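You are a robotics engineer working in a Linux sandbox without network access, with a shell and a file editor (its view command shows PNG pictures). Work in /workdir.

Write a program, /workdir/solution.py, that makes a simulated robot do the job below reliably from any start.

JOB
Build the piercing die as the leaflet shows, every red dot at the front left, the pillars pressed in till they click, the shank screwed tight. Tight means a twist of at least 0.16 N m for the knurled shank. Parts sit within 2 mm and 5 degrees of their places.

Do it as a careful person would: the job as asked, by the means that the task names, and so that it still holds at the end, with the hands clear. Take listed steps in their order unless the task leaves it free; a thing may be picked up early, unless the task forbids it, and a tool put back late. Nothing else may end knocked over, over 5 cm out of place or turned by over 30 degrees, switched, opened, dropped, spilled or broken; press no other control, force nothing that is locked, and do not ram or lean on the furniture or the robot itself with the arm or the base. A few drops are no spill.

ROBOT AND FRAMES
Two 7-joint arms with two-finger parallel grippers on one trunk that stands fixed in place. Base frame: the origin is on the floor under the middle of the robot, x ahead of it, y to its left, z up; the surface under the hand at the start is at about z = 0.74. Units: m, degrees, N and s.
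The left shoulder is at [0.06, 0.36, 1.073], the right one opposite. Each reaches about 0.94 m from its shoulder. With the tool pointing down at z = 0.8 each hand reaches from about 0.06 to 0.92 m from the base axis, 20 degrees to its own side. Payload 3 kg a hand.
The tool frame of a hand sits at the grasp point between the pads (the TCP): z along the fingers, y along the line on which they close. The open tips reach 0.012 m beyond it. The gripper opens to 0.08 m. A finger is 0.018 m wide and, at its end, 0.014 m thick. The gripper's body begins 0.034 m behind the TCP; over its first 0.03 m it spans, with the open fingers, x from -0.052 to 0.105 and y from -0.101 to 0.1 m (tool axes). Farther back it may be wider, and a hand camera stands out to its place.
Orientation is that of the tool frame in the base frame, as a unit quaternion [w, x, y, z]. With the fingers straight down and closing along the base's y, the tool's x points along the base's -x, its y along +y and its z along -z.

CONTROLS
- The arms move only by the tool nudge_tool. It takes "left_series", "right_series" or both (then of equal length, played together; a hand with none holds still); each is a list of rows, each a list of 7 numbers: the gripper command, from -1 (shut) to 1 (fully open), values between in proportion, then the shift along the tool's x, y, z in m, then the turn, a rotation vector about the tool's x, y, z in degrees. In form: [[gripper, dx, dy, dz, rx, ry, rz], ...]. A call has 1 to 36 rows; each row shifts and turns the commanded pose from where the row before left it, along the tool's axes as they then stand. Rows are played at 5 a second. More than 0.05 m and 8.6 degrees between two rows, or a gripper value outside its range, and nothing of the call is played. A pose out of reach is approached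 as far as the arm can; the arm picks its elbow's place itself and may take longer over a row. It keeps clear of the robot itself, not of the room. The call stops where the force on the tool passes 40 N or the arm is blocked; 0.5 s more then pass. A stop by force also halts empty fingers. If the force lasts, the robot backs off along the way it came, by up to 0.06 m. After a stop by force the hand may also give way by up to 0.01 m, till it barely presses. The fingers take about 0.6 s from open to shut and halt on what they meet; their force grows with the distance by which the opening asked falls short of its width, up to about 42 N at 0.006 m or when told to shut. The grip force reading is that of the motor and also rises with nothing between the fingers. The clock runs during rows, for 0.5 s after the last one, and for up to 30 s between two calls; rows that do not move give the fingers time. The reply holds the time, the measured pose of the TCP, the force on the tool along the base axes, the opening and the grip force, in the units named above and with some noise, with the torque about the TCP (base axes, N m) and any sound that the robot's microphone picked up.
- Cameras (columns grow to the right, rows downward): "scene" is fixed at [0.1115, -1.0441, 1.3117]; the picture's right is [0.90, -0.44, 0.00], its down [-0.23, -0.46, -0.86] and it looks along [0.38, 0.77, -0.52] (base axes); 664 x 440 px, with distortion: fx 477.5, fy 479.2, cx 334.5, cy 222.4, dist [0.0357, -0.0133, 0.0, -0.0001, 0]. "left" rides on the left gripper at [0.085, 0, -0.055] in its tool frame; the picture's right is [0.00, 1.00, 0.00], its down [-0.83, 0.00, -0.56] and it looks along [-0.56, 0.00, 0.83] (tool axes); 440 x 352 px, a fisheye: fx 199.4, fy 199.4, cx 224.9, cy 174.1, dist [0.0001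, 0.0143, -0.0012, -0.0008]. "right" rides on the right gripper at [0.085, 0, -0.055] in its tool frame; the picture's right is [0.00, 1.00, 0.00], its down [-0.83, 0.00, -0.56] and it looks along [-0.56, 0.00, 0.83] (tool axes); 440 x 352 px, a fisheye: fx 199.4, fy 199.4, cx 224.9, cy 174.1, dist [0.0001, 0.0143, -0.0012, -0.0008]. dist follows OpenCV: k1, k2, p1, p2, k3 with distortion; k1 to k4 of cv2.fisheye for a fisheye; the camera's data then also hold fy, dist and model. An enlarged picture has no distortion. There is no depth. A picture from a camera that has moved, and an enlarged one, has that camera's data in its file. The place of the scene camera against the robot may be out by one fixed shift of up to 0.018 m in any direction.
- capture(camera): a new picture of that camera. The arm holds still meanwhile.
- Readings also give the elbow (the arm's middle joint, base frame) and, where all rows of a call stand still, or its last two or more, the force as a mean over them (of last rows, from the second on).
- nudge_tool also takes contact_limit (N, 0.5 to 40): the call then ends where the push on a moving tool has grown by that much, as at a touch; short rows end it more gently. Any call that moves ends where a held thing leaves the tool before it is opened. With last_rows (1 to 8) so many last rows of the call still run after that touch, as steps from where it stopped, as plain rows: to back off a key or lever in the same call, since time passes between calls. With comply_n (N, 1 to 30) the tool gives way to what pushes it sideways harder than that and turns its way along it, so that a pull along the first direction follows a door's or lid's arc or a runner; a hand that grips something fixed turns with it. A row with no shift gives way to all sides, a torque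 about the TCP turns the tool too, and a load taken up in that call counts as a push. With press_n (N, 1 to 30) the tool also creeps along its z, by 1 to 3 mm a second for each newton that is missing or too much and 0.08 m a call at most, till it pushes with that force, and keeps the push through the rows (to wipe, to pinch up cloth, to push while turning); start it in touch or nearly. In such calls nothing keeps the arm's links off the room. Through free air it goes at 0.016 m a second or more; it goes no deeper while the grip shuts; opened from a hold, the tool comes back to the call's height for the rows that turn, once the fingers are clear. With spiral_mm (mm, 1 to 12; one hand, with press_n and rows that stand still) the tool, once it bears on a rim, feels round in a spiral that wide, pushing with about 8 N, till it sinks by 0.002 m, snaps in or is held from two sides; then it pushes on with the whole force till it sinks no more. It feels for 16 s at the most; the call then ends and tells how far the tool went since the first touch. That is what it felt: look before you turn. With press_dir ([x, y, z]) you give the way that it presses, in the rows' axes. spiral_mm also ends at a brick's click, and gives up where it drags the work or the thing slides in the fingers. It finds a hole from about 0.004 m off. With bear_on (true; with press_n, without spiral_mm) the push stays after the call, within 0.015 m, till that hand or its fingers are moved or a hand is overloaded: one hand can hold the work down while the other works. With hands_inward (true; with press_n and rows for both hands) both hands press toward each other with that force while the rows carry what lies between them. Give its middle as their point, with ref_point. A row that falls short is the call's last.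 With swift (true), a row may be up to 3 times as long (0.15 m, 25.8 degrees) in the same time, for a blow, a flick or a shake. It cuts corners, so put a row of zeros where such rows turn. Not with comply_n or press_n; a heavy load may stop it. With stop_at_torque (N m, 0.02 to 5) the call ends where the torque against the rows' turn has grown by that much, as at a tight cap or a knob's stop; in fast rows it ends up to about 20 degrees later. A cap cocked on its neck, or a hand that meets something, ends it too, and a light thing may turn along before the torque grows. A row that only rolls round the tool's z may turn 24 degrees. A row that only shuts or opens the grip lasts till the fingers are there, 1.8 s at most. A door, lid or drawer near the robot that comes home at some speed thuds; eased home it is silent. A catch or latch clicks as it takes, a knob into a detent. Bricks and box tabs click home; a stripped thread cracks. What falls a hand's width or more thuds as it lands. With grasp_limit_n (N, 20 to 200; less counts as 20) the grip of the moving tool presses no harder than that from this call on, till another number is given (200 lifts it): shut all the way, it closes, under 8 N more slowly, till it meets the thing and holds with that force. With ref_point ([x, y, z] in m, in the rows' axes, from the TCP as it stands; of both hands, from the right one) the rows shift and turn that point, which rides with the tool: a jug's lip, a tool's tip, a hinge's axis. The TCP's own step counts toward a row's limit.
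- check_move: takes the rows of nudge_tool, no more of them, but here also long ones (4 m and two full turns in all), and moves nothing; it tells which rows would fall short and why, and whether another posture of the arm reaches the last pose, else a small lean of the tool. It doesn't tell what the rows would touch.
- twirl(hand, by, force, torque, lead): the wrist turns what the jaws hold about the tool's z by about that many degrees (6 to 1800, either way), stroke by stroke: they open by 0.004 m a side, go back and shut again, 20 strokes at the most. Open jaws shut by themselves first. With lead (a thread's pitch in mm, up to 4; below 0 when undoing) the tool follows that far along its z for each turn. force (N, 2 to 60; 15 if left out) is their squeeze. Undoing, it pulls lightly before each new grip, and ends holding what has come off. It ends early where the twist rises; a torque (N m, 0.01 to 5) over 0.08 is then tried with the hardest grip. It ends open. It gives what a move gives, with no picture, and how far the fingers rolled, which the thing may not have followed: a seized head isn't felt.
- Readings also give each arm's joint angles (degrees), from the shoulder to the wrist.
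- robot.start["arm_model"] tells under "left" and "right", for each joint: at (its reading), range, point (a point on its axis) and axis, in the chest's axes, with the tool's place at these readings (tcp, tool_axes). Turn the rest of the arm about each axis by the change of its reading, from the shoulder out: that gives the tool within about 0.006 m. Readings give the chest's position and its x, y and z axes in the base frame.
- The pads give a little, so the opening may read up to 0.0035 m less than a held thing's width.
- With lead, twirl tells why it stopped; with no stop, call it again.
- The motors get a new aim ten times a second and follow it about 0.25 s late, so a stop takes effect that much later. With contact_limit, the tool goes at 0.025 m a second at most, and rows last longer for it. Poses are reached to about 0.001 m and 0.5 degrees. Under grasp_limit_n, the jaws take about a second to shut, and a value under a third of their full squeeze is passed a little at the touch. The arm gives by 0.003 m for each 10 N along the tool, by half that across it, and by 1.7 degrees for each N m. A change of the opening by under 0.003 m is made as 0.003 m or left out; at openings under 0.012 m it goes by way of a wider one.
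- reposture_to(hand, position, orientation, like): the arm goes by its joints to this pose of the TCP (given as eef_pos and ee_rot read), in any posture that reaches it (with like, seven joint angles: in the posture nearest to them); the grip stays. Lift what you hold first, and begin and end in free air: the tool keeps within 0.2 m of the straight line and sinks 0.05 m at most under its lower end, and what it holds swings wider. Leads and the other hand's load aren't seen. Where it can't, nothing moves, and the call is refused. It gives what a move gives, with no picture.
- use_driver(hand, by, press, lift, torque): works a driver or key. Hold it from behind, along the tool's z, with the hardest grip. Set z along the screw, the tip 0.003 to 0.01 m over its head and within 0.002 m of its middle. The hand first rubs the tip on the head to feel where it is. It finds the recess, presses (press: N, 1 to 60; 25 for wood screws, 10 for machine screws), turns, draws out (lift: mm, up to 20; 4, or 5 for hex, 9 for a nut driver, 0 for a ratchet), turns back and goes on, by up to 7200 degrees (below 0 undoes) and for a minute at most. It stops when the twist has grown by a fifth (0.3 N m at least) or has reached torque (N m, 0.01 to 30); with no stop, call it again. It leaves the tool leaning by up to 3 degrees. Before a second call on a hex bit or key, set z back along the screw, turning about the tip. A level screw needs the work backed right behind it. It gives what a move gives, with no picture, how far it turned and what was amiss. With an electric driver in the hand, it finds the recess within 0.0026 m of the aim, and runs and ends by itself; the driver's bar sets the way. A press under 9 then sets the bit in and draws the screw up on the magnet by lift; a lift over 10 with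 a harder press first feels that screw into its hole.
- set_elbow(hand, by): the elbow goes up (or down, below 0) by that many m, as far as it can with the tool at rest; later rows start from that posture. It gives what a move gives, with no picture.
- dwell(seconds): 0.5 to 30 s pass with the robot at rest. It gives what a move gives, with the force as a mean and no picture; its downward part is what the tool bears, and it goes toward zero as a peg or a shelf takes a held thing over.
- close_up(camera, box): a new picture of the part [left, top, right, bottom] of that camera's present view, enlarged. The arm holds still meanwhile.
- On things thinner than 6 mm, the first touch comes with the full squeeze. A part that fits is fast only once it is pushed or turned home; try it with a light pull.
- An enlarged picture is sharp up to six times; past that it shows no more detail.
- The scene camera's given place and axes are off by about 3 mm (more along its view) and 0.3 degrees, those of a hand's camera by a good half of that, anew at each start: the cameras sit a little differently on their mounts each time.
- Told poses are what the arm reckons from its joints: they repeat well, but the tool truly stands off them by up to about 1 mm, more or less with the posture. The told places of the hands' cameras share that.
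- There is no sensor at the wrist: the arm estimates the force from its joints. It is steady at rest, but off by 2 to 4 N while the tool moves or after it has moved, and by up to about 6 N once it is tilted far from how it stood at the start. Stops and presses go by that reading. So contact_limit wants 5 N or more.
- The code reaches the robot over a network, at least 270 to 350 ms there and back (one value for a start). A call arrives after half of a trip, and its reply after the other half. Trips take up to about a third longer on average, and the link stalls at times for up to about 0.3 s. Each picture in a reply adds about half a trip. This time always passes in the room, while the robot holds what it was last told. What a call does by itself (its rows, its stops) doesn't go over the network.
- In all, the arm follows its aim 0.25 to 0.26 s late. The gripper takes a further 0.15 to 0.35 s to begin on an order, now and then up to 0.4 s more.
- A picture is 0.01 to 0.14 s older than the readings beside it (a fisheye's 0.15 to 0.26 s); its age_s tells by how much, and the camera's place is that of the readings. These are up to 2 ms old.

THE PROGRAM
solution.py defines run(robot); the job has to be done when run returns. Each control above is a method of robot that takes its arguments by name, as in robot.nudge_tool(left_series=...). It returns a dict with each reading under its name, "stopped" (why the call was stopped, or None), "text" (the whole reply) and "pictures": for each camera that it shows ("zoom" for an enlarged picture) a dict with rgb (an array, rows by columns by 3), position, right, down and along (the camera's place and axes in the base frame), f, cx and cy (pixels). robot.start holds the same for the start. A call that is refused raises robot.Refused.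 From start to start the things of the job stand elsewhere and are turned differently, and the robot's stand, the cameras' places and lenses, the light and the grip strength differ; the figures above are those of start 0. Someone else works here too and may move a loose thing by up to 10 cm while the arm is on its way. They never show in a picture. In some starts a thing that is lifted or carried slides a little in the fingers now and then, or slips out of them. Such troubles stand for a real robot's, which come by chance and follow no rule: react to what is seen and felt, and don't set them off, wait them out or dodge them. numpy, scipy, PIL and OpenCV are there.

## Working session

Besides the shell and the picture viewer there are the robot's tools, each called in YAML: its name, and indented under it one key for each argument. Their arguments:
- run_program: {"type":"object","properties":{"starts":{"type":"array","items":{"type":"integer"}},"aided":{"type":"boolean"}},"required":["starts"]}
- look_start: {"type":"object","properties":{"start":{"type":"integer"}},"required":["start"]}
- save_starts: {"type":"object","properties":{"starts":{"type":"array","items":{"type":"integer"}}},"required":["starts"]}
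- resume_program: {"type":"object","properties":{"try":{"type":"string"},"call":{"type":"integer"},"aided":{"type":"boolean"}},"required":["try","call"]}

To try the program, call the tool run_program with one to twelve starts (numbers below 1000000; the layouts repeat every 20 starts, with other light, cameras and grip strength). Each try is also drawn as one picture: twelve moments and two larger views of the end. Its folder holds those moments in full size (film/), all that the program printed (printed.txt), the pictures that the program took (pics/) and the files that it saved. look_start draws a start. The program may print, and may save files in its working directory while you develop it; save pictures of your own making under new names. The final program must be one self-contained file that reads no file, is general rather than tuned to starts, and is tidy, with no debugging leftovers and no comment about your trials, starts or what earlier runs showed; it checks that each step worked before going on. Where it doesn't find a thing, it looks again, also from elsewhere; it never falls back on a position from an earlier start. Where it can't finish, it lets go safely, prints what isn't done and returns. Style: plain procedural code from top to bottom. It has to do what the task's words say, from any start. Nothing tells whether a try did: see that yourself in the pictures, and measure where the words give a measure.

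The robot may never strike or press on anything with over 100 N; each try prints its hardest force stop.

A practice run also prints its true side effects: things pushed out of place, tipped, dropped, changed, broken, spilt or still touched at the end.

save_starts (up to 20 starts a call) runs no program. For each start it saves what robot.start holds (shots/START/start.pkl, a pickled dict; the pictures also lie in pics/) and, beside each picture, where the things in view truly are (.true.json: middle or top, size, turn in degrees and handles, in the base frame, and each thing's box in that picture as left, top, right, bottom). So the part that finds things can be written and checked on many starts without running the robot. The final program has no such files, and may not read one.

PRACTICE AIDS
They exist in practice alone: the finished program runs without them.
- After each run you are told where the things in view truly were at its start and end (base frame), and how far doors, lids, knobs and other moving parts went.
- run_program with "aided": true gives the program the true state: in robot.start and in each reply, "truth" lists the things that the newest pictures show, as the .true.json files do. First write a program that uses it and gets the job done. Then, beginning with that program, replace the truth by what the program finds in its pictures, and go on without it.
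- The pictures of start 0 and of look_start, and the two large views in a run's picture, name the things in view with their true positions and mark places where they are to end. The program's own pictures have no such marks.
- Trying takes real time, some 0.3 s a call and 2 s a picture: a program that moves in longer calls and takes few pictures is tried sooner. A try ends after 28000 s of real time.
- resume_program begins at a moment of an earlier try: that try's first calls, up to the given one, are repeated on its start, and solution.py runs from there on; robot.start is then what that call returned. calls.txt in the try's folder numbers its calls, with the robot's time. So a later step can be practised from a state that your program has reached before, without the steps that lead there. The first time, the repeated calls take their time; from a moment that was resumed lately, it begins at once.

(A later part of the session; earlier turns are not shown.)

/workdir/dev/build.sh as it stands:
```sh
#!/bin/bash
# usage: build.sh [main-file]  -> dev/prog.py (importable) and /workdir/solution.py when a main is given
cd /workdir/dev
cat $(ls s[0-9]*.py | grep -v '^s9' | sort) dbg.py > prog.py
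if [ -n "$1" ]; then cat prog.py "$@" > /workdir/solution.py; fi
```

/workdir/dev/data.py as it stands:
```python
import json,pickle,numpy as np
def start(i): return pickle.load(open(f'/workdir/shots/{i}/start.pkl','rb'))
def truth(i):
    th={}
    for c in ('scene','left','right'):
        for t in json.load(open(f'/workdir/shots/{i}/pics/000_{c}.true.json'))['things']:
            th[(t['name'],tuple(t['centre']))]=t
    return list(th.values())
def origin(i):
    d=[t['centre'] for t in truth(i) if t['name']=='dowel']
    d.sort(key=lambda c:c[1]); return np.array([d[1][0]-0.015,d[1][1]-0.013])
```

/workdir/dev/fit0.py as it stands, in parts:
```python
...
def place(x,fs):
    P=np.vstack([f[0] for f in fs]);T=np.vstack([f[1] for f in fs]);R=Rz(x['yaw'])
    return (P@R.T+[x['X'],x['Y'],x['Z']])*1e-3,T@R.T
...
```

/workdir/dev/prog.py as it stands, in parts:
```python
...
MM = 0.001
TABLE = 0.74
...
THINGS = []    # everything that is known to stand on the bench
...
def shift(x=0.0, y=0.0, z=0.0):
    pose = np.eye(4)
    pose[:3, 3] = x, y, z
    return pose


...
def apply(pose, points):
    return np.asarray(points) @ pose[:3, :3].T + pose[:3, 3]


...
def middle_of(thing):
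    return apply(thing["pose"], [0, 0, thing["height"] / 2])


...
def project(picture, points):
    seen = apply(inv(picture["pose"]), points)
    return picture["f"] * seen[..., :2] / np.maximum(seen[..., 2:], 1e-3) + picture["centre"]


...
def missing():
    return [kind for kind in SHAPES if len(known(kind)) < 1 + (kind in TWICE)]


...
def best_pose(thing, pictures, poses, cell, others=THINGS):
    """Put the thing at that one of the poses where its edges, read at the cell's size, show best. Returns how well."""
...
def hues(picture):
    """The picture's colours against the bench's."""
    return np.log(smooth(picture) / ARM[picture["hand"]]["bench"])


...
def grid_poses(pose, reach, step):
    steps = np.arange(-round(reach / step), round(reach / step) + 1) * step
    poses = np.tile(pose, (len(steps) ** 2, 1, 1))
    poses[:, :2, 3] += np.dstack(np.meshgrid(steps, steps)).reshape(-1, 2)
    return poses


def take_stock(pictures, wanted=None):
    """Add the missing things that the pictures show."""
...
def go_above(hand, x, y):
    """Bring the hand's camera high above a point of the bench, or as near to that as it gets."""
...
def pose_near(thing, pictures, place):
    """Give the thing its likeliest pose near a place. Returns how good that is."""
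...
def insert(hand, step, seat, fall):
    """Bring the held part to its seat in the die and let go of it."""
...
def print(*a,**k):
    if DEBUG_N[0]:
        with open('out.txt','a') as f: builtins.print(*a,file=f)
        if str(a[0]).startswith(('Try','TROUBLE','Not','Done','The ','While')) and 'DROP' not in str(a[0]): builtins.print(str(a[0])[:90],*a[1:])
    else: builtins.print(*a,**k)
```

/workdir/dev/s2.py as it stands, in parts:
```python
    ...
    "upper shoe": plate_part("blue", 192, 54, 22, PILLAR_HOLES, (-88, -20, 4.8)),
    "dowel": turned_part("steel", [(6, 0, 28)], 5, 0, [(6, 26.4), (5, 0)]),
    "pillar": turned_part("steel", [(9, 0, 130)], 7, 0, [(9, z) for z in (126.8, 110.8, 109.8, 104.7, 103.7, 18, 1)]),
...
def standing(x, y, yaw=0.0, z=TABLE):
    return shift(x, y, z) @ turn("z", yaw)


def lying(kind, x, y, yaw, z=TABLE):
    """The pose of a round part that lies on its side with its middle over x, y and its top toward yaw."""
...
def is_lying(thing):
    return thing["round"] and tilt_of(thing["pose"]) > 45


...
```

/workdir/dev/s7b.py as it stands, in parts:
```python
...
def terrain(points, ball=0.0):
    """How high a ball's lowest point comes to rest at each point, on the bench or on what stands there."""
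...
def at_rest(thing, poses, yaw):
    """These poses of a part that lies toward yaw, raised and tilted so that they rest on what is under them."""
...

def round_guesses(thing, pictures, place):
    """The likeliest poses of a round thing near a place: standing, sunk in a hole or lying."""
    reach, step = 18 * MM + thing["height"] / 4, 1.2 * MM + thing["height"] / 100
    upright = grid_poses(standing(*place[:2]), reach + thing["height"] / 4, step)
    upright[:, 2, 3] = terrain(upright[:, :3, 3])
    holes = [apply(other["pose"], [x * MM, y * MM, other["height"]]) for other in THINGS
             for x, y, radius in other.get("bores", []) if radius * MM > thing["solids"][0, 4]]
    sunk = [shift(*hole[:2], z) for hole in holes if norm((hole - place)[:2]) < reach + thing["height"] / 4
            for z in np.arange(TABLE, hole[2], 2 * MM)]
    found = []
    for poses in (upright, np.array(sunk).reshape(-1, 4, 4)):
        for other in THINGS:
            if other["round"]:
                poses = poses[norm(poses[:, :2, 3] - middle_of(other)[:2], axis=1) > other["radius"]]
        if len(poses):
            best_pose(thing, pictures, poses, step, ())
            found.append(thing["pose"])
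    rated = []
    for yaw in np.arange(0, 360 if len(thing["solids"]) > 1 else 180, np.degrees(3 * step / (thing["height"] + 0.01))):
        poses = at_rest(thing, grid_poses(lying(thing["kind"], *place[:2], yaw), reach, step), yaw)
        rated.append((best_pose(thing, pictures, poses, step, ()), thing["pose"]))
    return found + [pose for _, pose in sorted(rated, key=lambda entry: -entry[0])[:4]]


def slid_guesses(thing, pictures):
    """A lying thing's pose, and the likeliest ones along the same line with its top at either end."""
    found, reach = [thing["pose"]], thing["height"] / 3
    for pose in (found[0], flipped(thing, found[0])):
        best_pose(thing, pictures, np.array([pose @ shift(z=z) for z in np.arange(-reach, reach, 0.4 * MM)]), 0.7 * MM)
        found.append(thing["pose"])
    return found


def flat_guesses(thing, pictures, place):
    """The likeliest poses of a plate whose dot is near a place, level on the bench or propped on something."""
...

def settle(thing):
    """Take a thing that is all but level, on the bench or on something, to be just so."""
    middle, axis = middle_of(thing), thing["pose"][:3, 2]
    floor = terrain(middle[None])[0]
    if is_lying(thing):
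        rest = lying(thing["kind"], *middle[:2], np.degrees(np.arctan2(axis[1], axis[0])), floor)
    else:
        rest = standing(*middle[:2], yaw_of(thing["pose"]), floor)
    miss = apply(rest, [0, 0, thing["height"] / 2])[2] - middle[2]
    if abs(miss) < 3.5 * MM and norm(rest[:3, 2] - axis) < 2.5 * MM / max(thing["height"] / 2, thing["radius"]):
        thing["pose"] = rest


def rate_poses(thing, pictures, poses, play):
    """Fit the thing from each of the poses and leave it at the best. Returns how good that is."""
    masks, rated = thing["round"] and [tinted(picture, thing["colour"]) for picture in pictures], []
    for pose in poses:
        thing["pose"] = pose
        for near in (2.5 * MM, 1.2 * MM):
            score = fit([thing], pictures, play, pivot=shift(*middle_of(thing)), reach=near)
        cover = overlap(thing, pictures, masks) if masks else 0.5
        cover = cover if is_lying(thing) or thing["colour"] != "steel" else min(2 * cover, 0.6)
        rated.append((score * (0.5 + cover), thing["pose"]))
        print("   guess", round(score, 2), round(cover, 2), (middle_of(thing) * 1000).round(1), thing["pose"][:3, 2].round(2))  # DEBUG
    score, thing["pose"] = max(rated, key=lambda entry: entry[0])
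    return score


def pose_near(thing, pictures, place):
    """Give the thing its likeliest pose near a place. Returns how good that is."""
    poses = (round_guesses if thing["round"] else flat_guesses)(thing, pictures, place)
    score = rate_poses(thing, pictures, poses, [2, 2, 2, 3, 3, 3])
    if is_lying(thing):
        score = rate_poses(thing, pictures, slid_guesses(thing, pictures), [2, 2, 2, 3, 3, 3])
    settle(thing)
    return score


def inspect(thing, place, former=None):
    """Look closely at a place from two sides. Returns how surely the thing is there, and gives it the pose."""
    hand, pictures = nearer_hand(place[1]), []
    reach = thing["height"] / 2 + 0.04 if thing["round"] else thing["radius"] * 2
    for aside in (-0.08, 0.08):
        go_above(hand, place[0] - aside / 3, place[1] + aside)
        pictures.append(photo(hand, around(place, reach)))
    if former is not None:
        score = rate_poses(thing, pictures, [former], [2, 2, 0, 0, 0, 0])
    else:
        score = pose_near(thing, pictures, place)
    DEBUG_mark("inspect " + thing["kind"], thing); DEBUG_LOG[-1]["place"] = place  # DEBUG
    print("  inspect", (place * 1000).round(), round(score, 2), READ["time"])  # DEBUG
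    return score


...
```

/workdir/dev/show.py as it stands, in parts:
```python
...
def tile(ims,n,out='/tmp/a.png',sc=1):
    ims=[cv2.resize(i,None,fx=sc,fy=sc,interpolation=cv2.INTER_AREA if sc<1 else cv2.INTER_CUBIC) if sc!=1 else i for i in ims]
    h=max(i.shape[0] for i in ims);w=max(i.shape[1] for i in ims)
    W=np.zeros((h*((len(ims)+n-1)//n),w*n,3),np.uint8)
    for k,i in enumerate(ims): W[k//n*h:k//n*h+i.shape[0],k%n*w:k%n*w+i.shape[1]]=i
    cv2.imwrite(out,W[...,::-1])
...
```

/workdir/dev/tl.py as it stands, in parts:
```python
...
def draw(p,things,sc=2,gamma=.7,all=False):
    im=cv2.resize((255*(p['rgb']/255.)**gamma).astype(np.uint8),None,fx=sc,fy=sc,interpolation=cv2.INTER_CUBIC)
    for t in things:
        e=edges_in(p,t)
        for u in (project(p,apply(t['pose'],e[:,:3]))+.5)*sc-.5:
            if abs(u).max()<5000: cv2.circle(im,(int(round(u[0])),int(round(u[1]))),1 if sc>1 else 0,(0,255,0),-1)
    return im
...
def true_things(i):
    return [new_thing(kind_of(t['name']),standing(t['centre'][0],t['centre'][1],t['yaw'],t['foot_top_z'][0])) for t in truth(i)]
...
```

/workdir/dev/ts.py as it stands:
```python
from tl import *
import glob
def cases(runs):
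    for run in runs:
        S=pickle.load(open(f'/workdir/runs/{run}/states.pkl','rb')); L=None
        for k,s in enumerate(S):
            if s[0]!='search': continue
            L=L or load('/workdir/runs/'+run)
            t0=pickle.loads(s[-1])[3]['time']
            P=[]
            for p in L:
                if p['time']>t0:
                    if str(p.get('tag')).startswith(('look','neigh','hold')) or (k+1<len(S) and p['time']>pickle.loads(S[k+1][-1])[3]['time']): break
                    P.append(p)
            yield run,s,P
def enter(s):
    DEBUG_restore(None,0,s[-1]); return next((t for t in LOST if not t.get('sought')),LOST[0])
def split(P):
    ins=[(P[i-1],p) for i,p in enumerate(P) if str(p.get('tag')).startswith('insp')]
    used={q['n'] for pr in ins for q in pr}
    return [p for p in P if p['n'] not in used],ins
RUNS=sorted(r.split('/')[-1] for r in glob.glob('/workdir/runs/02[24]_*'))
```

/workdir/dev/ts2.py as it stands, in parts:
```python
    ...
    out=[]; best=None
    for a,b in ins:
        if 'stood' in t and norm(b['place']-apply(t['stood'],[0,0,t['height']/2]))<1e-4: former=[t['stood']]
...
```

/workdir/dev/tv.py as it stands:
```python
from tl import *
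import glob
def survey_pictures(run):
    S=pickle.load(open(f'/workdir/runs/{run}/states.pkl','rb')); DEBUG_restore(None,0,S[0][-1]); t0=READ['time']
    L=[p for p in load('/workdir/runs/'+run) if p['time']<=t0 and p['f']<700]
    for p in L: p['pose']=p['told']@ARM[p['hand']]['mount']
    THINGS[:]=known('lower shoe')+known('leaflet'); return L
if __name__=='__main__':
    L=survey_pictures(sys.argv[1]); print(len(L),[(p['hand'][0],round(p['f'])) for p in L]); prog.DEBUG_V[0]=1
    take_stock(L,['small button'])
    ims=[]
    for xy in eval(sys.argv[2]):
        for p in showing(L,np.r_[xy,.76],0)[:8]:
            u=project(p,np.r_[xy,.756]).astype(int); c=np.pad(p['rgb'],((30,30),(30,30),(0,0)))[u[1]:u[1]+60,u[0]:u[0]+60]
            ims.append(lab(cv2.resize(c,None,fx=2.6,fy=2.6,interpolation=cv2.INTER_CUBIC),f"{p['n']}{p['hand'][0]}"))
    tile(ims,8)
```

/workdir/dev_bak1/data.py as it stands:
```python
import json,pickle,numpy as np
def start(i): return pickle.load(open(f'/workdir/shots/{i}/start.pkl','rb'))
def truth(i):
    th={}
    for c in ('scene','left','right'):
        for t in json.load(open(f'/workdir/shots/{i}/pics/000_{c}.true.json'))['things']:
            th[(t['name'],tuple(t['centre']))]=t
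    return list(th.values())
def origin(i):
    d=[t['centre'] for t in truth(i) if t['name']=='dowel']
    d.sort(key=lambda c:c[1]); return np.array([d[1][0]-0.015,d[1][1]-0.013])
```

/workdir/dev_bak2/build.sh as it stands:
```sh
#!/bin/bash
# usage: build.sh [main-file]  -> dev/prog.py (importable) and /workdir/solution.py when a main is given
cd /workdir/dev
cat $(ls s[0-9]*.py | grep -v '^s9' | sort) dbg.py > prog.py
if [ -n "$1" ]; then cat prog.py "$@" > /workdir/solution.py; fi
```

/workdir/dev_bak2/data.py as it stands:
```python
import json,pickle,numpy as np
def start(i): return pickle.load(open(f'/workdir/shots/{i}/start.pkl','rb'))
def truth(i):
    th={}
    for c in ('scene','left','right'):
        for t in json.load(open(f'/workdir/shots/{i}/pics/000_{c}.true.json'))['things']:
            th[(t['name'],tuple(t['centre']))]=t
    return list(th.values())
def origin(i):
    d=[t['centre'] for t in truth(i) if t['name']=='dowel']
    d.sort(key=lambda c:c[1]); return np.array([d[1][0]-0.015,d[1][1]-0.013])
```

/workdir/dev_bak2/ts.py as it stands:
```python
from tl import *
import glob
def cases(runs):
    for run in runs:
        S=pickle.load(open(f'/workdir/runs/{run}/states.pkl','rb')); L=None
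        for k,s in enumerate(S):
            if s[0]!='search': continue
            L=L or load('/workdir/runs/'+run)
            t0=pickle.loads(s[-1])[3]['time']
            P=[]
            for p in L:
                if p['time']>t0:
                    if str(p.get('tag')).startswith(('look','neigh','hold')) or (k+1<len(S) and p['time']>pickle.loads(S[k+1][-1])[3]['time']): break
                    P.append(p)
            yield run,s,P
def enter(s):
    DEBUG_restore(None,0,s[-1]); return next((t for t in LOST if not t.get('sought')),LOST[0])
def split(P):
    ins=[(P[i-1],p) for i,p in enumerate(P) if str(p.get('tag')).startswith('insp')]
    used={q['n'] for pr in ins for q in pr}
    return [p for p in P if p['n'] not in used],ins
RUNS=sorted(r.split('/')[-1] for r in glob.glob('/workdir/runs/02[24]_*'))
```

View /tmp/a.png

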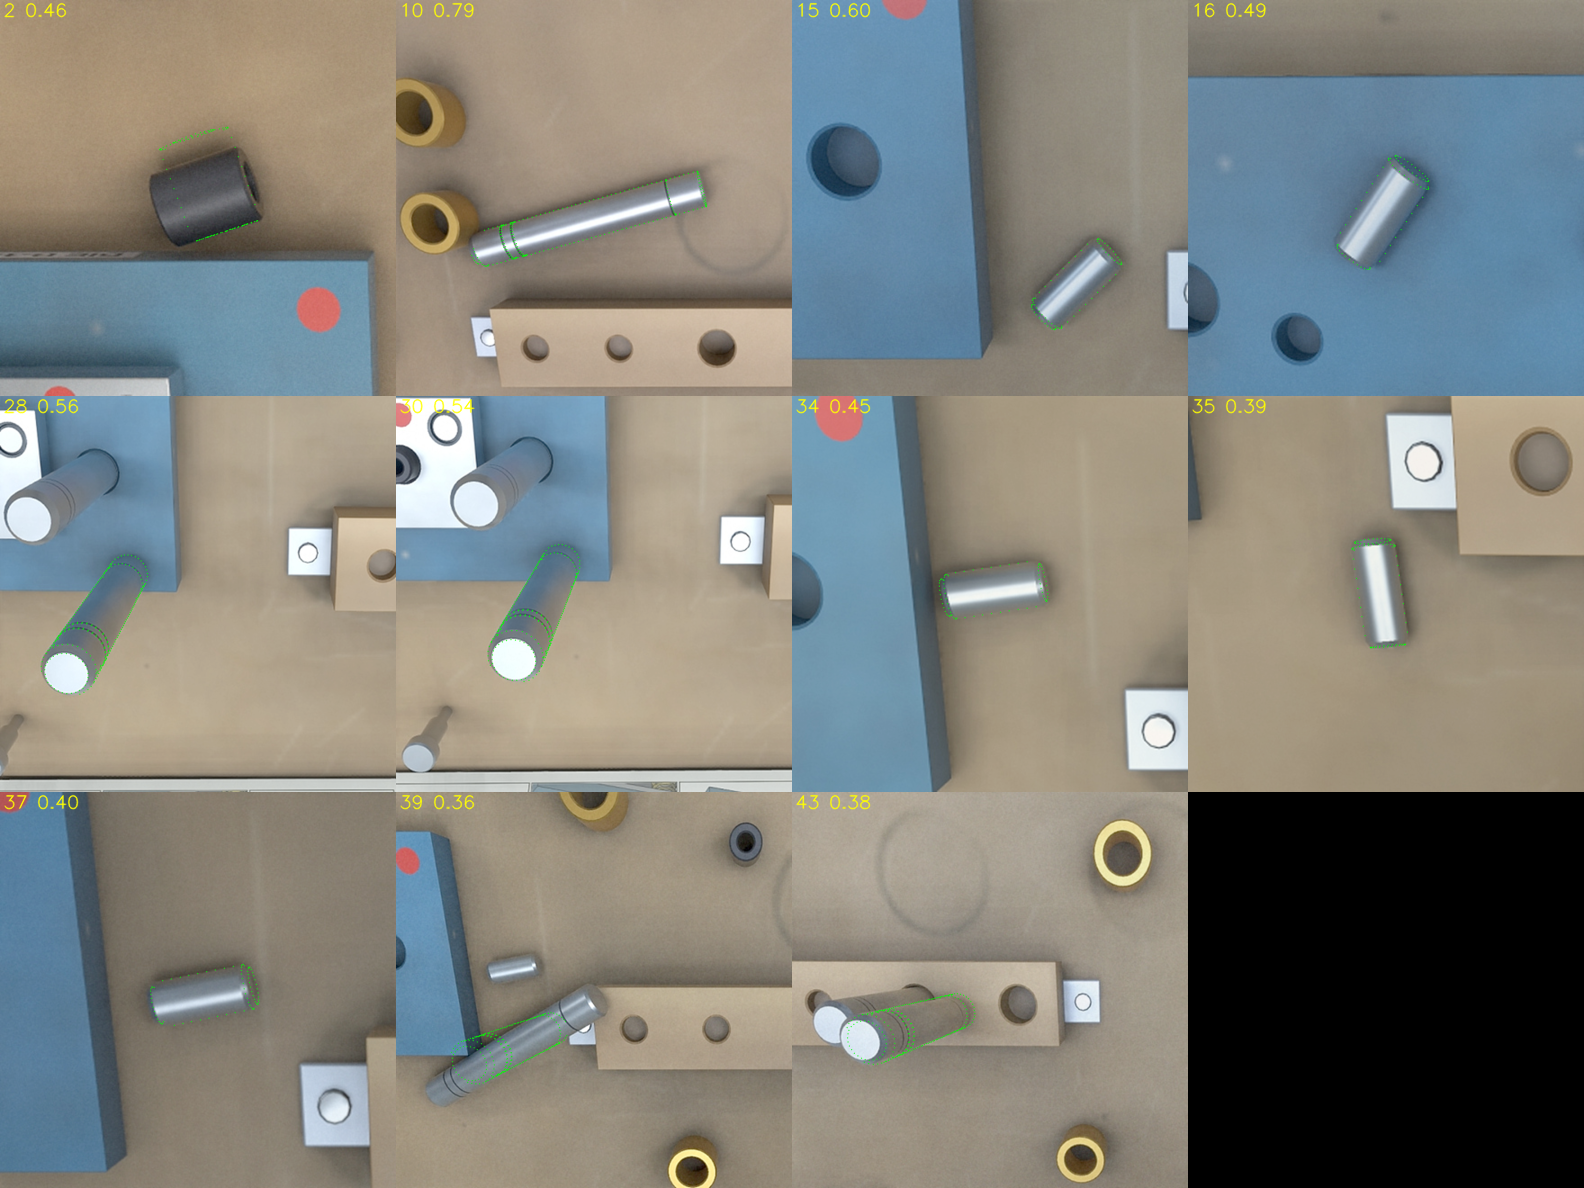

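```bash
cd /workdir/dev; python3 -c "
from data import *
for t in truth(0):
    if 'dowel' in t['name'] or 'button' in t['name']: print(t['name'],t['size'] if 'size' in t else t.keys(),t['foot_top_z'])
"; cat > /tmp/c.py <<'E'
import sys; sys.path.insert(0,'/workdir/dev')
from ts import *
import io,contextlib
ims=[]
for i,(run,s,P) in enumerate(cases(RUNS)):
    if i not in (2,34,37,39): continue
    t=enter(s); sw,ins=split(P)
    a,b=ins[{2:0,34:1,37:4,39:3}[i]]
    if i in(2,39): pose_near(t,[a,b],b['place'])
    else:
        with contextlib.redirect_stdout(io.StringIO()): pose_near(t,[a,b],b['place'])
    print(i,a['time'],b['time'],b['place'])
    for p in (a,b):
        u=project(p,middle_of(t)).astype(int); r=70 if i!=39 else 140; sc=5 if i!=39 else 2.5
        im=draw(p,[t],sc); im=np.pad(im,((400,400),(400,400),(0,0))); c=((u+.5)*sc).astype(int)+400
        ims.append(im[c[1]-200:c[1]+200,c[0]-200:c[0]+200] if i!=39 else cv2.resize(draw(p,[t],2),(400,400),interpolation=cv2.INTER_AREA))
tile(ims,4)
E
python3 /tmp/c.py
```

```text
dowel [0.012, 0.012, 0.028] [0.761, 0.789]
dowel [0.012, 0.012, 0.028] [0.761, 0.789]
small die button [0.014, 0.014, 0.026] [0.74, 0.766]
medium die button [0.017, 0.017, 0.026] [0.74, 0.766]
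large die button [0.02, 0.02, 0.026] [0.74, 0.766]
   guess 0.28 0.68 [ 505.7 -180.6  751.9] [-0.02  0.01  1.  ]
   guess 0.42 0.61 [ 501.2 -175.9  746.5] [0.96 0.29 0.03]
   guess 0.35 0.57 [ 502.8 -180.7  745.4] [0.96 0.29 0.04]
   guess 0.35 0.64 [ 505.9 -179.1  755.5] [ 1.    0.   -0.02]
   guess 0.25 0.66 [ 506.5 -178.3  753. ] [ 0.99  0.12 -0.04]
   guess 0.41 0.62 [ 501.2 -175.1  742.4] [0.96 0.29 0.04]
   guess 0.41 0.62 [ 501.2 -175.1  742.4] [0.96 0.29 0.04]
   guess 0.3 0.63 [ 501.7 -174.8  742. ] [-0.96 -0.29 -0.03]
2 538.5 541.4 [ 0.5074 -0.1764  0.75  ]
34 203.1 206.0 [ 0.4766 -0.1143  0.746 ]
37 306.1 308.9 [ 0.5366 -0.0023  0.746 ]
   guess 0.33 0.6 [566.4  11.7 805.7] [0.01 0.   1.  ]
   guess 0.24 0.39 [584.6  -3.2 762.2] [-0.25  0.94  0.24]
   guess 0.23 0.38 [584.7  -2.7 764.8] [-0.29  0.92  0.28]
   guess 0.21 0.07 [506.7   8.5 752.5] [0.9  0.44 0.04]
   guess 0.25 0.5 [581.1  -3.5 763.9] [-0.33  0.91  0.25]
39 1042.3 1045.2 [0.555  0.0443 0.777 ]
```

View /tmp/a.png

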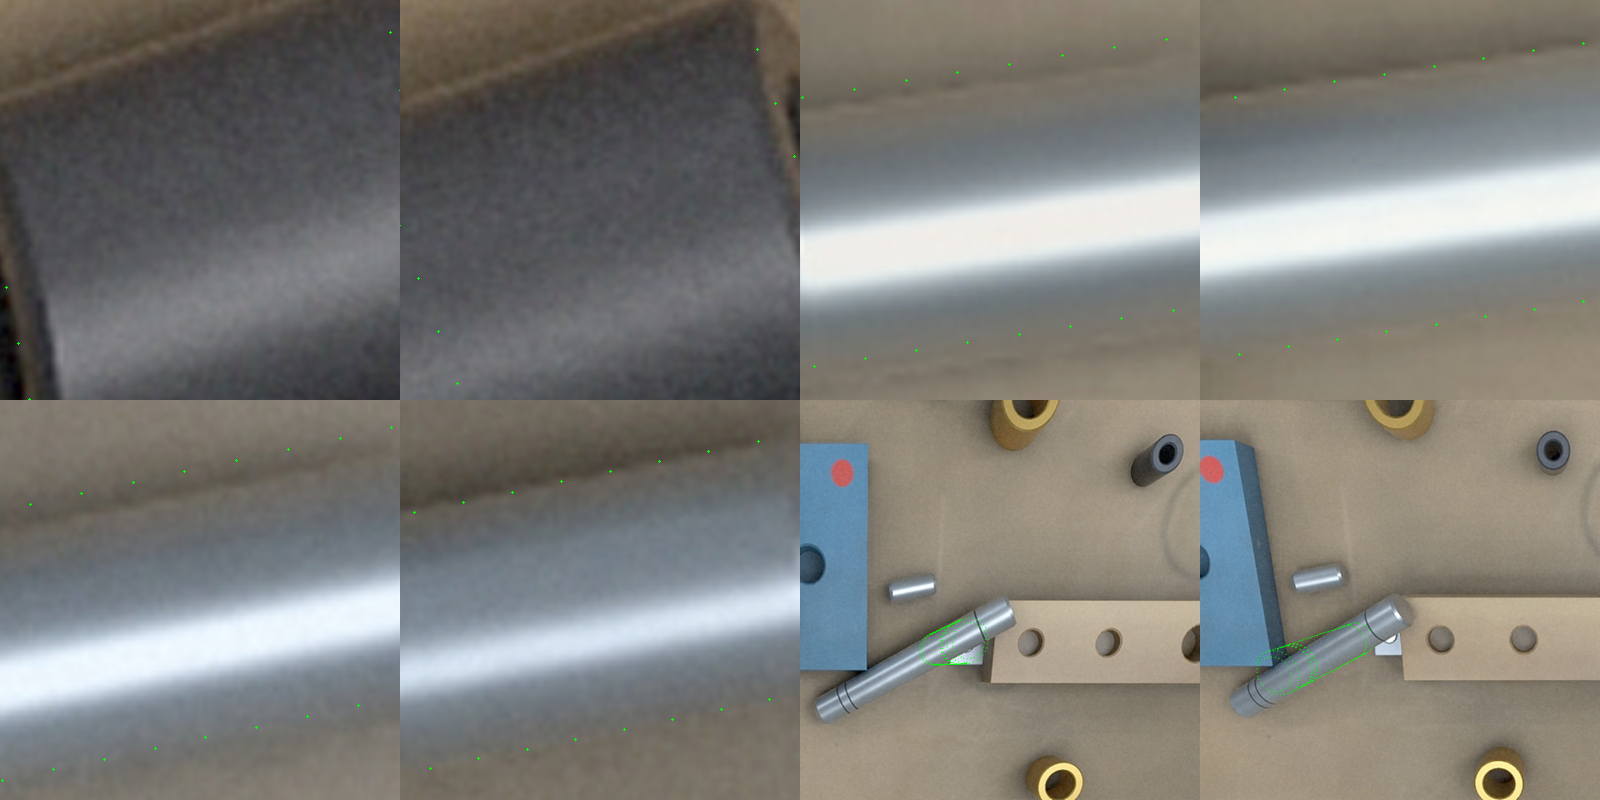

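```bash
cd /workdir/dev; python3 - <<'E'
s=open('s7b.py').read()
a=s.index('def round_guesses'); b=s.index('def slid_guesses')
s=s[:a]+'''def upright_guesses(thing, pictures, place):
    """The likeliest poses of a round thing that stands near a place, or has sunk into a hole there."""
    reach, step = 18 * MM + thing["height"] / 2, 1.2 * MM + thing["height"] / 100
    upright = grid_poses(standing(*place[:2]), reach, step)
    upright[:, 2, 3] = terrain(upright[:, :3, 3])
    holes = [apply(other["pose"], [x * MM, y * MM, other["height"]]) for other in THINGS
             for x, y, radius in other.get("bores", []) if radius * MM > thing["solids"][0, 4]]
    sunk = [shift(*hole[:2], z) for hole in holes if norm((hole - place)[:2]) < reach
            for z in np.arange(TABLE, hole[2], 2 * MM)]
    found = []
    for poses in (upright, np.array(sunk).reshape(-1, 4, 4)):
        for other in THINGS:
            if other["round"]:
                poses = poses[norm(poses[:, :2, 3] - middle_of(other)[:2], axis=1) > other["radius"]]
        if len(poses):
            best_pose(thing, pictures, poses, step, ())
            found.append(thing["pose"])
    return found


def lying_guesses(thing, pictures, place):
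    """The likeliest poses of a round thing that lies near a place."""
    reach, step = 18 * MM + thing["height"] / 4, 1.2 * MM + thing["height"] / 100
    rated = []
    for yaw in np.arange(0, 360 if len(thing["solids"]) > 1 else 180, np.degrees(3 * step / (thing["height"] + 0.01))):
        poses = at_rest(thing, grid_poses(lying(thing["kind"], *place[:2], yaw), reach, step), yaw)
        rated.append((best_pose(thing, pictures, poses, step, ()), thing["pose"]))
    return [pose for _, pose in sorted(rated, key=lambda entry: -entry[0])[:5]]


'''+s[b:]
s=s.replace('thing["height"] / 3\n    for pose in (found','thing["height"] / 2.5\n    for pose in (found')
a=s.index('    poses = (round_guesses if'); b=s.index('    settle(thing)\n    return score')
s=s[:a]+'''    play = [2, 2, 2, 3, 3, 3]
    if thing["round"]:
        rate_poses(thing, pictures, lying_guesses(thing, pictures, place), play)
        poses = slid_guesses(thing, pictures) + upright_guesses(thing, pictures, place)
    else:
        poses = flat_guesses(thing, pictures, place)
    score = rate_poses(thing, pictures, poses, play)
'''+s[b:]
s=s.replace('''    if abs(miss) < 3.5 * MM and norm(''','''    if -3.5 * MM < miss < (12 if is_lying(thing) else 3.5) * MM and norm(''')
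s=s.replace('''    if -3.5 * MM < miss < (12 if is_lying(thing) else 3.5) * MM and norm(rest[:3, 2] - axis) < 2.5 * MM / max(thing["height"] / 2, thing["radius"]):
''','''    slant = norm(rest[:3, 2] - axis) * max(thing["height"] / 2, thing["radius"])
    if -3.5 * MM < miss < (10 if is_lying(thing) else 3.5) * MM and slant < 2.5 * MM:
''')
open('s7b.py','w').write(s)
s=open('s2.py').read()
s=s.replace('[(6, 26.4), (5, 0)]','[(6, 26.4), (6, 1.6), (5, 0)]')
open('s2.py','w').write(s)
E
./build.sh; time python3 ts2.py "range(46)" | sed 's/np.float64//g' | cut -c1-130
```

```text
0 106 large button 0.51(1s) [349. -91. 753.] 0 rank [0] [(0.1), (0.11), (0.51)]
1 118 large button 0.67(1s) [ 450. -339.  750.] 90 rank [0] [(0.07), (0.08), (0.46)]
2 118 large button 0.71(1s) [ 504. -174.  750.] 90 rank [0] [(0.16), (0.16), (0.55)]
3 118 stripper plate 0.65(2s) [514.  71. 744.] 0 rank [0] [(0.09), (0.09)]
4 118 medium punch 0.52(3s) [ 739. -633.  747.] 84 rank [0] [(0.09), (0.09), (0.74)]
5 122 dowel 0.77(1s) [614.  18. 776.] 0 rank [0] [(0.09), (0.1), (0.53)]
6 122 dowel F0.09(0s) 0.68(1s) [605.  13. 776.] 90 rank [0] [(0.1), (0.1), (0.45)]
7 122 die block 0.70(2s) [686. -24. 749.] 3 rank [0] [(0.07), (0.07), (0.27)]
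8 122 medium button 0.64(1s) [ 458. -178.  748.] 90 rank [0] [(0.06), (0.07), (0.5)]
9 122 large button 0.17(1s) 0.75(1s) [439.   5. 750.] 90 rank [0] [(0.13), (0.13), (0.54)]
10 122 pillar F0.08(0s) 0.79(4s) [549.  49. 749.] 90 rank [0] [(0.18), (0.63), (0.65)]
11 122 collar 0.82(1s) [549. -28. 755.] 0 rank [0] [(0.01), (0.02)]
12 122 stripper plate 0.62(1s) [458. 265. 744.] 0 rank [0] [(0.14), (0.15)]
13 122 medium punch 0.53(3s) 0.52(3s) [ 493. -239.  768.] 0 rank [0] [(0.22), (0.23), (0.46)]
14 122 shank F0.02(0s) 0.62(2s) [ 621. -332.  766.] 0 rank [0] [(0.22), (0.22), (0.47)]
15 124 dowel F0.09(0s) 0.59(1s) 0.23(1s) 0.54(1s) [664.  -4. 746.] 90 rank [0] [(0.1), (0.11), (0.56)]
16 124 dowel F0.01(0s) 0.54(1s) [ 604. -159.  770.] 90 rank [0] [(0.09), (0.09), (0.59)]
17 124 die block 0.69(2s) [531. -39. 748.] 0 rank [0] [(0.08), (0.08), (0.29)]
18 124 large button 0.18(1s) 0.15(1s) 0.70(1s) [ 712. -245.  750.] 90 rank [0] [(0.11), (0.11), (0.47)]
19 124 pillar F0.05(0s) 0.73(4s) [692. -12. 765.] 104 rank [0] [(0.12), (0.13), (0.56)]
20 124 pillar F0.61(0s) [665. 223. 811.] 0 rank [] []
21 124 pillar F0.10(0s) 0.71(4s) [573. 131. 749.] 90 rank [0] [(0.19), (0.42), (0.43)]
22 124 pillar F0.04(0s) 0.76(4s) [691. -20. 753.] 93 rank [0] [(0.02), (0.03), (0.52)]
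23 127 dowel F0.05(0s) 0.61(2s) [720.   8. 784.] 0 rank [0] [(0.13), (0.15), (0.57)]
24 127 small button 0.18(2s) 0.72(2s) [ 761. -166.  751.] 90 rank [0] [(0.1), (0.1), (0.54)]
25 127 small button 0.22(1s) 0.08(2s) 0.60(1s) [ 756. -148.  747.] 90 rank [0] [(0.13), (0.13), (0.53)]
26 127 medium button 0.52(1s) 0.39(1s) [ 750. -230.  753.] 0 rank [0] [(0.11), (0.12), (0.46)]
27 127 large button 0.50(1s) [ 669. -118.  774.] 90 rank [0] [(0.16), (0.17), (0.43)]
28 127 pillar F0.04(0s) 0.56(5s) [ 722. -104.  829.] 0 rank [0] [(0.28), (0.28), (0.48)]
29 127 pillar F0.03(0s) 0.56(5s) [ 722. -104.  829.] 0 rank [0] [(0.22), (0.22), (0.48)]
30 127 pillar F0.03(0s) 0.54(5s) [ 722. -104.  829.] 0 rank [0] [(0.22), (0.22), (0.48)]
31 127 pillar F0.04(0s) 0.58(4s) [ 722. -104.  829.] 0 rank [0] [(0.21), (0.22), (0.48)]
32 127 pillar F0.03(0s) 0.57(5s) [ 722. -104.  829.] 0 rank [0] [(0.22), (0.22), (0.48)]
33 127 pillar F0.04(0s) 0.58(4s) [ 722. -104.  829.] 0 rank [0] [(0.22), (0.22), (0.48)]
34 129 dowel F0.09(0s) 0.40(1s) [ 477. -112.  746.] 90 rank [0] [(0.12), (0.12), (0.62)]
35 129 dowel F0.11(0s) 0.44(1s) [549. -81. 746.] 90 rank [0] [(0.1), (0.1), (0.62)]
36 129 die block 0.70(2s) [ 450. -103.  748.] 0 rank [0] [(0.05), (0.05)]
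37 131 dowel F0.11(0s) 0.30(1s) 0.22(1s) 0.24(1s) 0.37(1s) 0.07(1s) 0.08(1s) [535.  -2. 746.] 90 rank [0] [(0.13), (0.14), (0.17)]
38 131 small button 0.13(1s) 0.58(1s) [624. -89. 747.] 90 rank [0] [(0.15), (0.15), (0.16)]
39 131 pillar F0.07(0s) 0.16(4s) 0.15(4s) 0.37(4s) 0.29(4s) [580.  -4. 767.] 104 rank [0] [(0.12), (0.12), (0.13)]
40 133 small button 0.55(1s) [ 413. -377.  747.] 90 rank [0] [(0.19), (0.41), (0.45)]
41 133 large button 0.51(1s) [ 604. -205.  753.] 0 rank [0] [(0.1), (0.11), (0.47)]
42 133 large button 0.59(1s) [ 699. -221.  753.] 0 rank [0] [(0.13), (0.13), (0.51)]
43 133 pillar F0.15(0s) 0.38(4s) [567.  40. 835.] 0 rank [0] [(0.34), (0.34), (0.66)]
44 133 collar 0.65(1s) [496.   1. 755.] 90 rank [0] [(0.15), (0.15)]
45 133 stripper plate 0.54(2s) [ 514. -153.  744.] 0 rank [0] [(0.18)]
real	2m24.921s
user	2m20.081s
sys	0m2.928s
```

```bash
cd /workdir/dev; cat > /tmp/c.py <<'E'
import sys; sys.path.insert(0,'/workdir/dev')
from ts import *
import io,contextlib
ims=[]
for i,(run,s,P) in enumerate(cases(RUNS)):
    if i not in (34,37,39): continue
    t=enter(s); sw,ins=split(P)
    for k in {34:[1],37:[1,3,4],39:[3,4]}[i]:
        a,b=ins[k]
        with contextlib.redirect_stdout(io.StringIO()): sc=pose_near(t,[a,b],b['place'])
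        rate_poses(t,[a,b],[t['pose']],[.1]*6)
        ims.append(lab(cv2.resize(draw(b,[t],2),(260,260),interpolation=cv2.INTER_AREA),f"{i} {k} {sc:.2f}"))
        h=hues(b); ims.append(cv2.resize(cv2.applyColorMap(np.uint8(np.clip((h[...,2]-h[...,0])/.24,0,1)*255),cv2.COLORMAP_JET)[...,::-1],(260,260)))
tile(ims,6)
E
python3 /tmp/c.py
```

```text
   guess 0.29 0.84 [ 476.5 -111.4  746. ] [ 0.14 -0.99  0.  ]
   guess 0.26 0.61 [533.8  -3.8 746. ] [-0.25  0.97 -0.  ]
   guess 0.19 0.6 [536.3  -8.2 754. ] [-0.  0.  1.]
   guess 0.18 0.78 [535.   -2.2 746. ] [-0.18  0.98  0.  ]
   guess 0.36 0.53 [580.1  -4.  766.8] [ 0.34 -0.91 -0.24]
   guess 0.3 0.47 [584.3  -3.5 766. ] [ 0.28 -0.92 -0.27]
```

View /tmp/a.png

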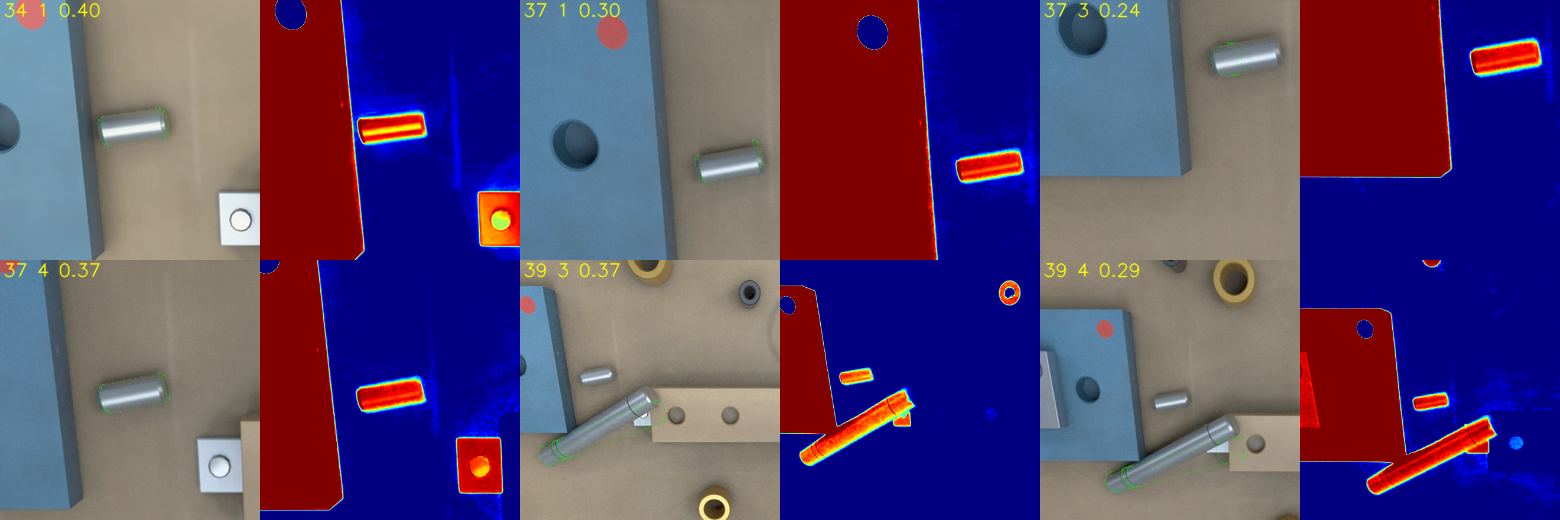

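```bash
cd /workdir/dev; python3 - <<'E'
s=open('s7b.py').read()
s=s.replace('''        rated.append((score * (0.5 + cover), thing["pose"]))''','''        rated.append((score * (0.5 + cover) + max(cover - 0.6, 0), thing["pose"]))''')
s=s.replace('''    for aside in (-0.08, 0.08):
        go_above(hand, place[0] - aside / 3, place[1] + aside)
''','''    for ahead, aside in ((0.02, -0.08), (-0.11, 0), (0.02, 0.08)):
        go_above(hand, place[0] + ahead, place[1] + aside)
''').replace("Look closely at a place from two sides.","Look closely at a place from three sides.")
open('s7b.py','w').write(s)
s=open('ts.py').read()
s=s.replace('''ins=[(P[i-1],p) for i,p in enumerate(P) if str(p.get('tag')).startswith('insp')]''','''ins=[tuple(P[i-NV+1:i+1]) for i,p in enumerate(P) if str(p.get('tag')).startswith('insp')]''').replace("def split(P):","def split(P,NV=2):")
open('ts.py','w').write(s)
s=open('ts2.py').read()
s=s.replace("sw,ins=split(P)","sw,ins=split(P,2 if run<'025' else 3)").replace("for a,b in ins:","for pics in ins:\n        b=pics[-1]; pics=list(pics)").replace("[a,b]","pics")
open('ts2.py','w').write(s)
E
./build.sh; for r in 022_start101 022_start106 022_start118 024_start122 024_start124 024_start127 024_start129 024_start131 024_start133; do cat > /tmp/s.py <<E
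import sys; sys.path.insert(0,'/workdir/dev')
from tv import *
L=survey_pictures('$r'); take_stock(L)
i=int('$r'.split('start')[1])%20
T=true_things(i); bad=[]
for t in THINGS:
    if t['kind'] in('leaflet','rack','lower shoe'): continue
    d=min([norm((t['pose']-u['pose'])[:2,3]) for u in T if u['kind']==t['kind']],default=9)
    if d>.004 or t['DEBUG_score']<.4: bad.append((t['kind'],round(d*1000,1),round(t['DEBUG_score'],2)))
print('$r',len(L),missing(),bad)
E
python3 /tmp/s.py; done
```

```text
022_start101 31 [] [('shank', 9000, 0.78), ('pillar', 9000, 0.56), ('pillar', 9000, 0.56)]
022_start106 32 [] [('shank', 9000, 0.66), ('pillar', 9000, 0.46), ('pillar', 9000, 0.41)]
022_start118 33 [] [('shank', 9000, 0.69), ('pillar', 9000, 0.52), ('pillar', 9000, 0.49)]
024_start122 31 [] [('shank', 9000, 0.64), ('pillar', 9000, 0.56), ('pillar', 9000, 0.55)]
024_start124 31 [] [('shank', 9000, 0.72), ('pillar', 9000, 0.56), ('pillar', 9000, 0.54)]
024_start127 31 [] [('shank', 9000, 0.58), ('pillar', 9000, 0.55), ('pillar', 9000, 0.55)]
024_start129 32 [] [('shank', 9000, 0.69), ('pillar', 9000, 0.51), ('pillar', 9000, 0.48)]
024_start131 57 [] [('shank', 9000, 0.47), ('pillar', 9000, 0.58), ('pillar', 9000, 0.57), ('large punch', np.float64(1.5), 0.39), ('medium punch', np.float64(0.8), 0.35)]
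024_start133 32 [] [('shank', 9000, 0.62), ('pillar', 9000, 0.54), ('pillar', 9000, 0.43)]
```

```bash
cd /workdir/runs; for r in 02[0-4]_*; do f=$r/out.txt; [ -f $f ] || f=$r/printed.txt; echo "== $r"; grep -B4 -A1 "slipped out" $f | grep -v "hold\|look\|neighbour\|^--" | sed 's/  */ /g' | cut -c1-170; done 2>/dev/null | head -90; grep -h "slid?" */out.txt | head -20
```

```text
== 020_start3
 near 0.48 [-0.35 1.24 0.37 0. 0. -0. ]
 630.1 right {} err [-11.1 133.8 -52.2] [ -0.1 0. -12.4] F [0.9, -0.1, -0.4] T [-0.01, -0.13, -0.03] w 0.0 stopped in row 9 (right hand): the held thing left the tool; {}
Trying again, as the collar slipped out of the right hand.
 at 630.1 pic 127 [array([613.28, -79.43, 853.76, 0.02, 0.04, 27.77])]
 hover 0.51 [ 0.07 -0.5 -0.4 0. 0. 0. ]
 near 0.52 [-0.02 -0.42 -0.14 0. 0. 0. ]
 839.1 left {} err [ 86.2 287.9 -85.5] [ -3.1 0.5 -11.7] F [0.0, -0.6, -0.8] T [-0.01, 0.02, 0.1] w 0.0 stopped in row 5 (left hand): the held thing left the tool; {}
Trying again, as the collar slipped out of the left hand.
 at 839.1 pic 193 [array([711.34, 73.41, 820.51, -0.09, 0.58, -32.61])]
== 020_start5
 near 0.54 [-0.47 -0.83 0.23 0. 0. 0. ]
 176.3 right {} err [-0.1 -0.4 0.3] [ 0.2 0.2 -0.4] F [-1.5, -2.8, -1.7] T [0.42, -0.19, 0.39] w 0.0 stopped in row 10 (right hand): the held thing left the tool {}
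Trying again, as the dowel slipped out of the right hand.
 at 176.3 pic 44 [array([ 658.82, -197.4 , 794.26, -0.2 , 0.15, 15.74])]
== 021_start3
 hover 0.69 [ 0.95 -1.06 0.78 0. 0. -0.16]
 near 0.64 [ 1.04 -1.25 0.84 0. 0. -0.16]
 749.3 right {} err [ -52.1 441.2 -117.5] [ 0.1 -0.3 71.9] F [-0.5, 0.8, 0.4] T [-0.11, -0.22, 0.01] w 0.0 stopped in row 7 (right hand): the held thing left the tool; {}
Trying again, as the stripper plate slipped out of the right hand.
 at 749.3 pic 140 [array([ 594.65, 136.17, 788.69, 0.48, 0.22, -161.88])]
 near 0.41 [ 0.61 -0.73 -1.05 0. 0. 0. ]
 927.6 right {} err [ -87.2 -152.1 -95.4] [ 0.3 0.1 12.2] F [-0.6, -0.3, -1.1] T [-0.03, -0.22, 0.06] w 0.0 stopped in row 6 (right hand): the held thing left the tool; {
Trying again, as the spring slipped out of the right hand.
 at 927.6 pic 159 [array([ 537.93, -365.68, 810.6 , -0.33, 0.05, 2.75])]
== 021_start5
 near 0.62 [-0.84 -1.35 0.32 0. 0. -0. ]
 490.1 right {} err [-0.1 0. -0.1] [-0.3 0. -0. ] F [-1.4, 0.3, -0.6] T [0.17, -0.23, 0.05] w 0.0 stopped in row 6 (right hand): the held thing left the tool; {}
Trying again, as the pillar slipped out of the right hand.
 at 490.1 pic 102 [array([715.02, 66.5 , 782.25, 0.08, -0.05, 45.04])]
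 hover 0.56 [ 0.39 -0.21 -1.81 0. 0. 0.25]
 near 0.53 [ 0.62 -0.42 -2.07 0. 0. 0.25]
 1386.0 right {} err [ -34.1 -237.9 -86.8] [0.1 0.1 6. ] F [-1.7, -0.7, -0.6] T [0.31, -0.05, -0.02] w 0.0 stopped in row 6 (right hand): the held thing left the tool; {}
Trying again, as the upper shoe slipped out of the right hand.
 at 1386.0 pic 213 [array([ 640.3 , -478.82, 819.21, -0.05, -0.15, -95.8 ])]
== 021_start6
== 021_start8
== 022_start101
== 022_start106
== 022_start118
put ('large button', 25, 0, 24, 40) left -75 0.01 467.0 93
 470.6 left {} err [-111.9 -55.6 -37.8] [ -7.2 3.4 -29.8] F [-2.9, 0.4, -0.5] T [-0.01, -0.26, 0.16] w 0.0 stopped in row 11 (left hand): the held thing left the tool; {}
Trying again, as the large button slipped out of the left hand.
 at 470.6 pic 93 [array([ 461.54, -320.19, 764.21, 1.04, 3.5 , -44.75])]
hand over right [ 474.79 -70. 820. -100.84 100.84 41.77] [ 0. 0. 29. 180. -0. -0.] 517.1
 525.0 right {} err [ 5.3 -21.4 -5.5] [ 1.6 3.4 -6.6] F [-0.3, -1.1, 0.4] T [-0.11, -0.18, -0.05] w 0.0 stopped in row 31 (right hand): the held thing left the tool {}
Trying again, as the large button slipped out of the right hand.
 at 525.0 pic 101 [array([480.41, -90.65, 810.15, -42.97, 32.19, 85.22])]
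put ('stripper plate', 0, 0, 54, 136) right -90 0.0 961.5 168
 964.4 right {} err [ -58.2 274. -116.8] [ 32.5 -5.7 -134.6] F [-0.8, 0.9, 0.4] T [-0.3, -0.2, 0.14] w 0.0125 stopped in row 7 (right hand): the held thing left the tool;
Trying again, as the stripper plate slipped out of the right hand.
 at 964.4 pic 168 [array([523.87, 54.18, 782.26, -0.22, -6.16, 48.56])]
put ('medium punch', 0, 0, 58, 104) right 90 0.01 1354.9 223
 1357.7 right {} err [ 160.5 -365.3 -109.9] [ -0.1 0.1 100.3] F [-0.2, 0.2, 1.2] T [-0.17, -0.27, 0.11] w 0.0 stopped in row 6 (right hand): the held thing left the tool;
Trying again, as the medium punch slipped out of the right hand.
 at 1357.7 pic 223 [array([ 734.92, -604.91, 756.12, 0.1 , -0.05, -10.21])]
== 023_start118
== 024_start122
== 024_start124
put ('pillar', -76, 0, 6, 24) left -30 0.0 867.4 161
 868.9 left {} err [ 42.4 260.2 -3.4] [ 0. -0.1 -13.7] F [0.8, -0.5, 0.1] T [-0.01, 0.21, 0.08] w 0.0 q [ -5 28 21 109 -14 45 8] stopped in row 2 (left hand): the held th
Trying again, as the pillar slipped out of the left hand.
 at 868.9 pic 161 [array([667.43, 195.9 , 782.65, -0.07, -0.12, -16.32])]
put ('pillar', -76, 0, 6, 24) left -30 0.0 893.6 167
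 896.5 left {} err [ 36.9 149.2 12.6] [-0.3 0. -7.6] F [1.2, -0.9, -0.1] T [0.28, 0.17, 0.04] w 0.0 q [ 5 32 22 100 -16 51 12] stopped in row 10 (left hand): the held thi
Trying again, as the pillar slipped out of the left hand.
 at 896.5 pic 167 [array([661.89, 85.54, 798.64, 0.35, -0.09, -22.49])]
== 024_start127
== 024_start129
== 024_start131
== 024_start133
  slid? 0.13 0.68 [-0.03 -0.01  4.48 -0.13 -0.75 -0.23]
  slid? 0.12 0.19 [ 2.57 -0.19 17.75 -0.01 -1.4  -0.01]
  slid? 0.18 0.23 [ 1.5   0.5  -2.61 -0.05  7.56  0.03]
  slid? 0.58 0.57 [ 0.02  0.04  0.01  0.04 -0.1  -0.  ]
  slid? 0.29 0.66 [-0.3   0.04  3.1  -0.   -0.4   0.  ]
```

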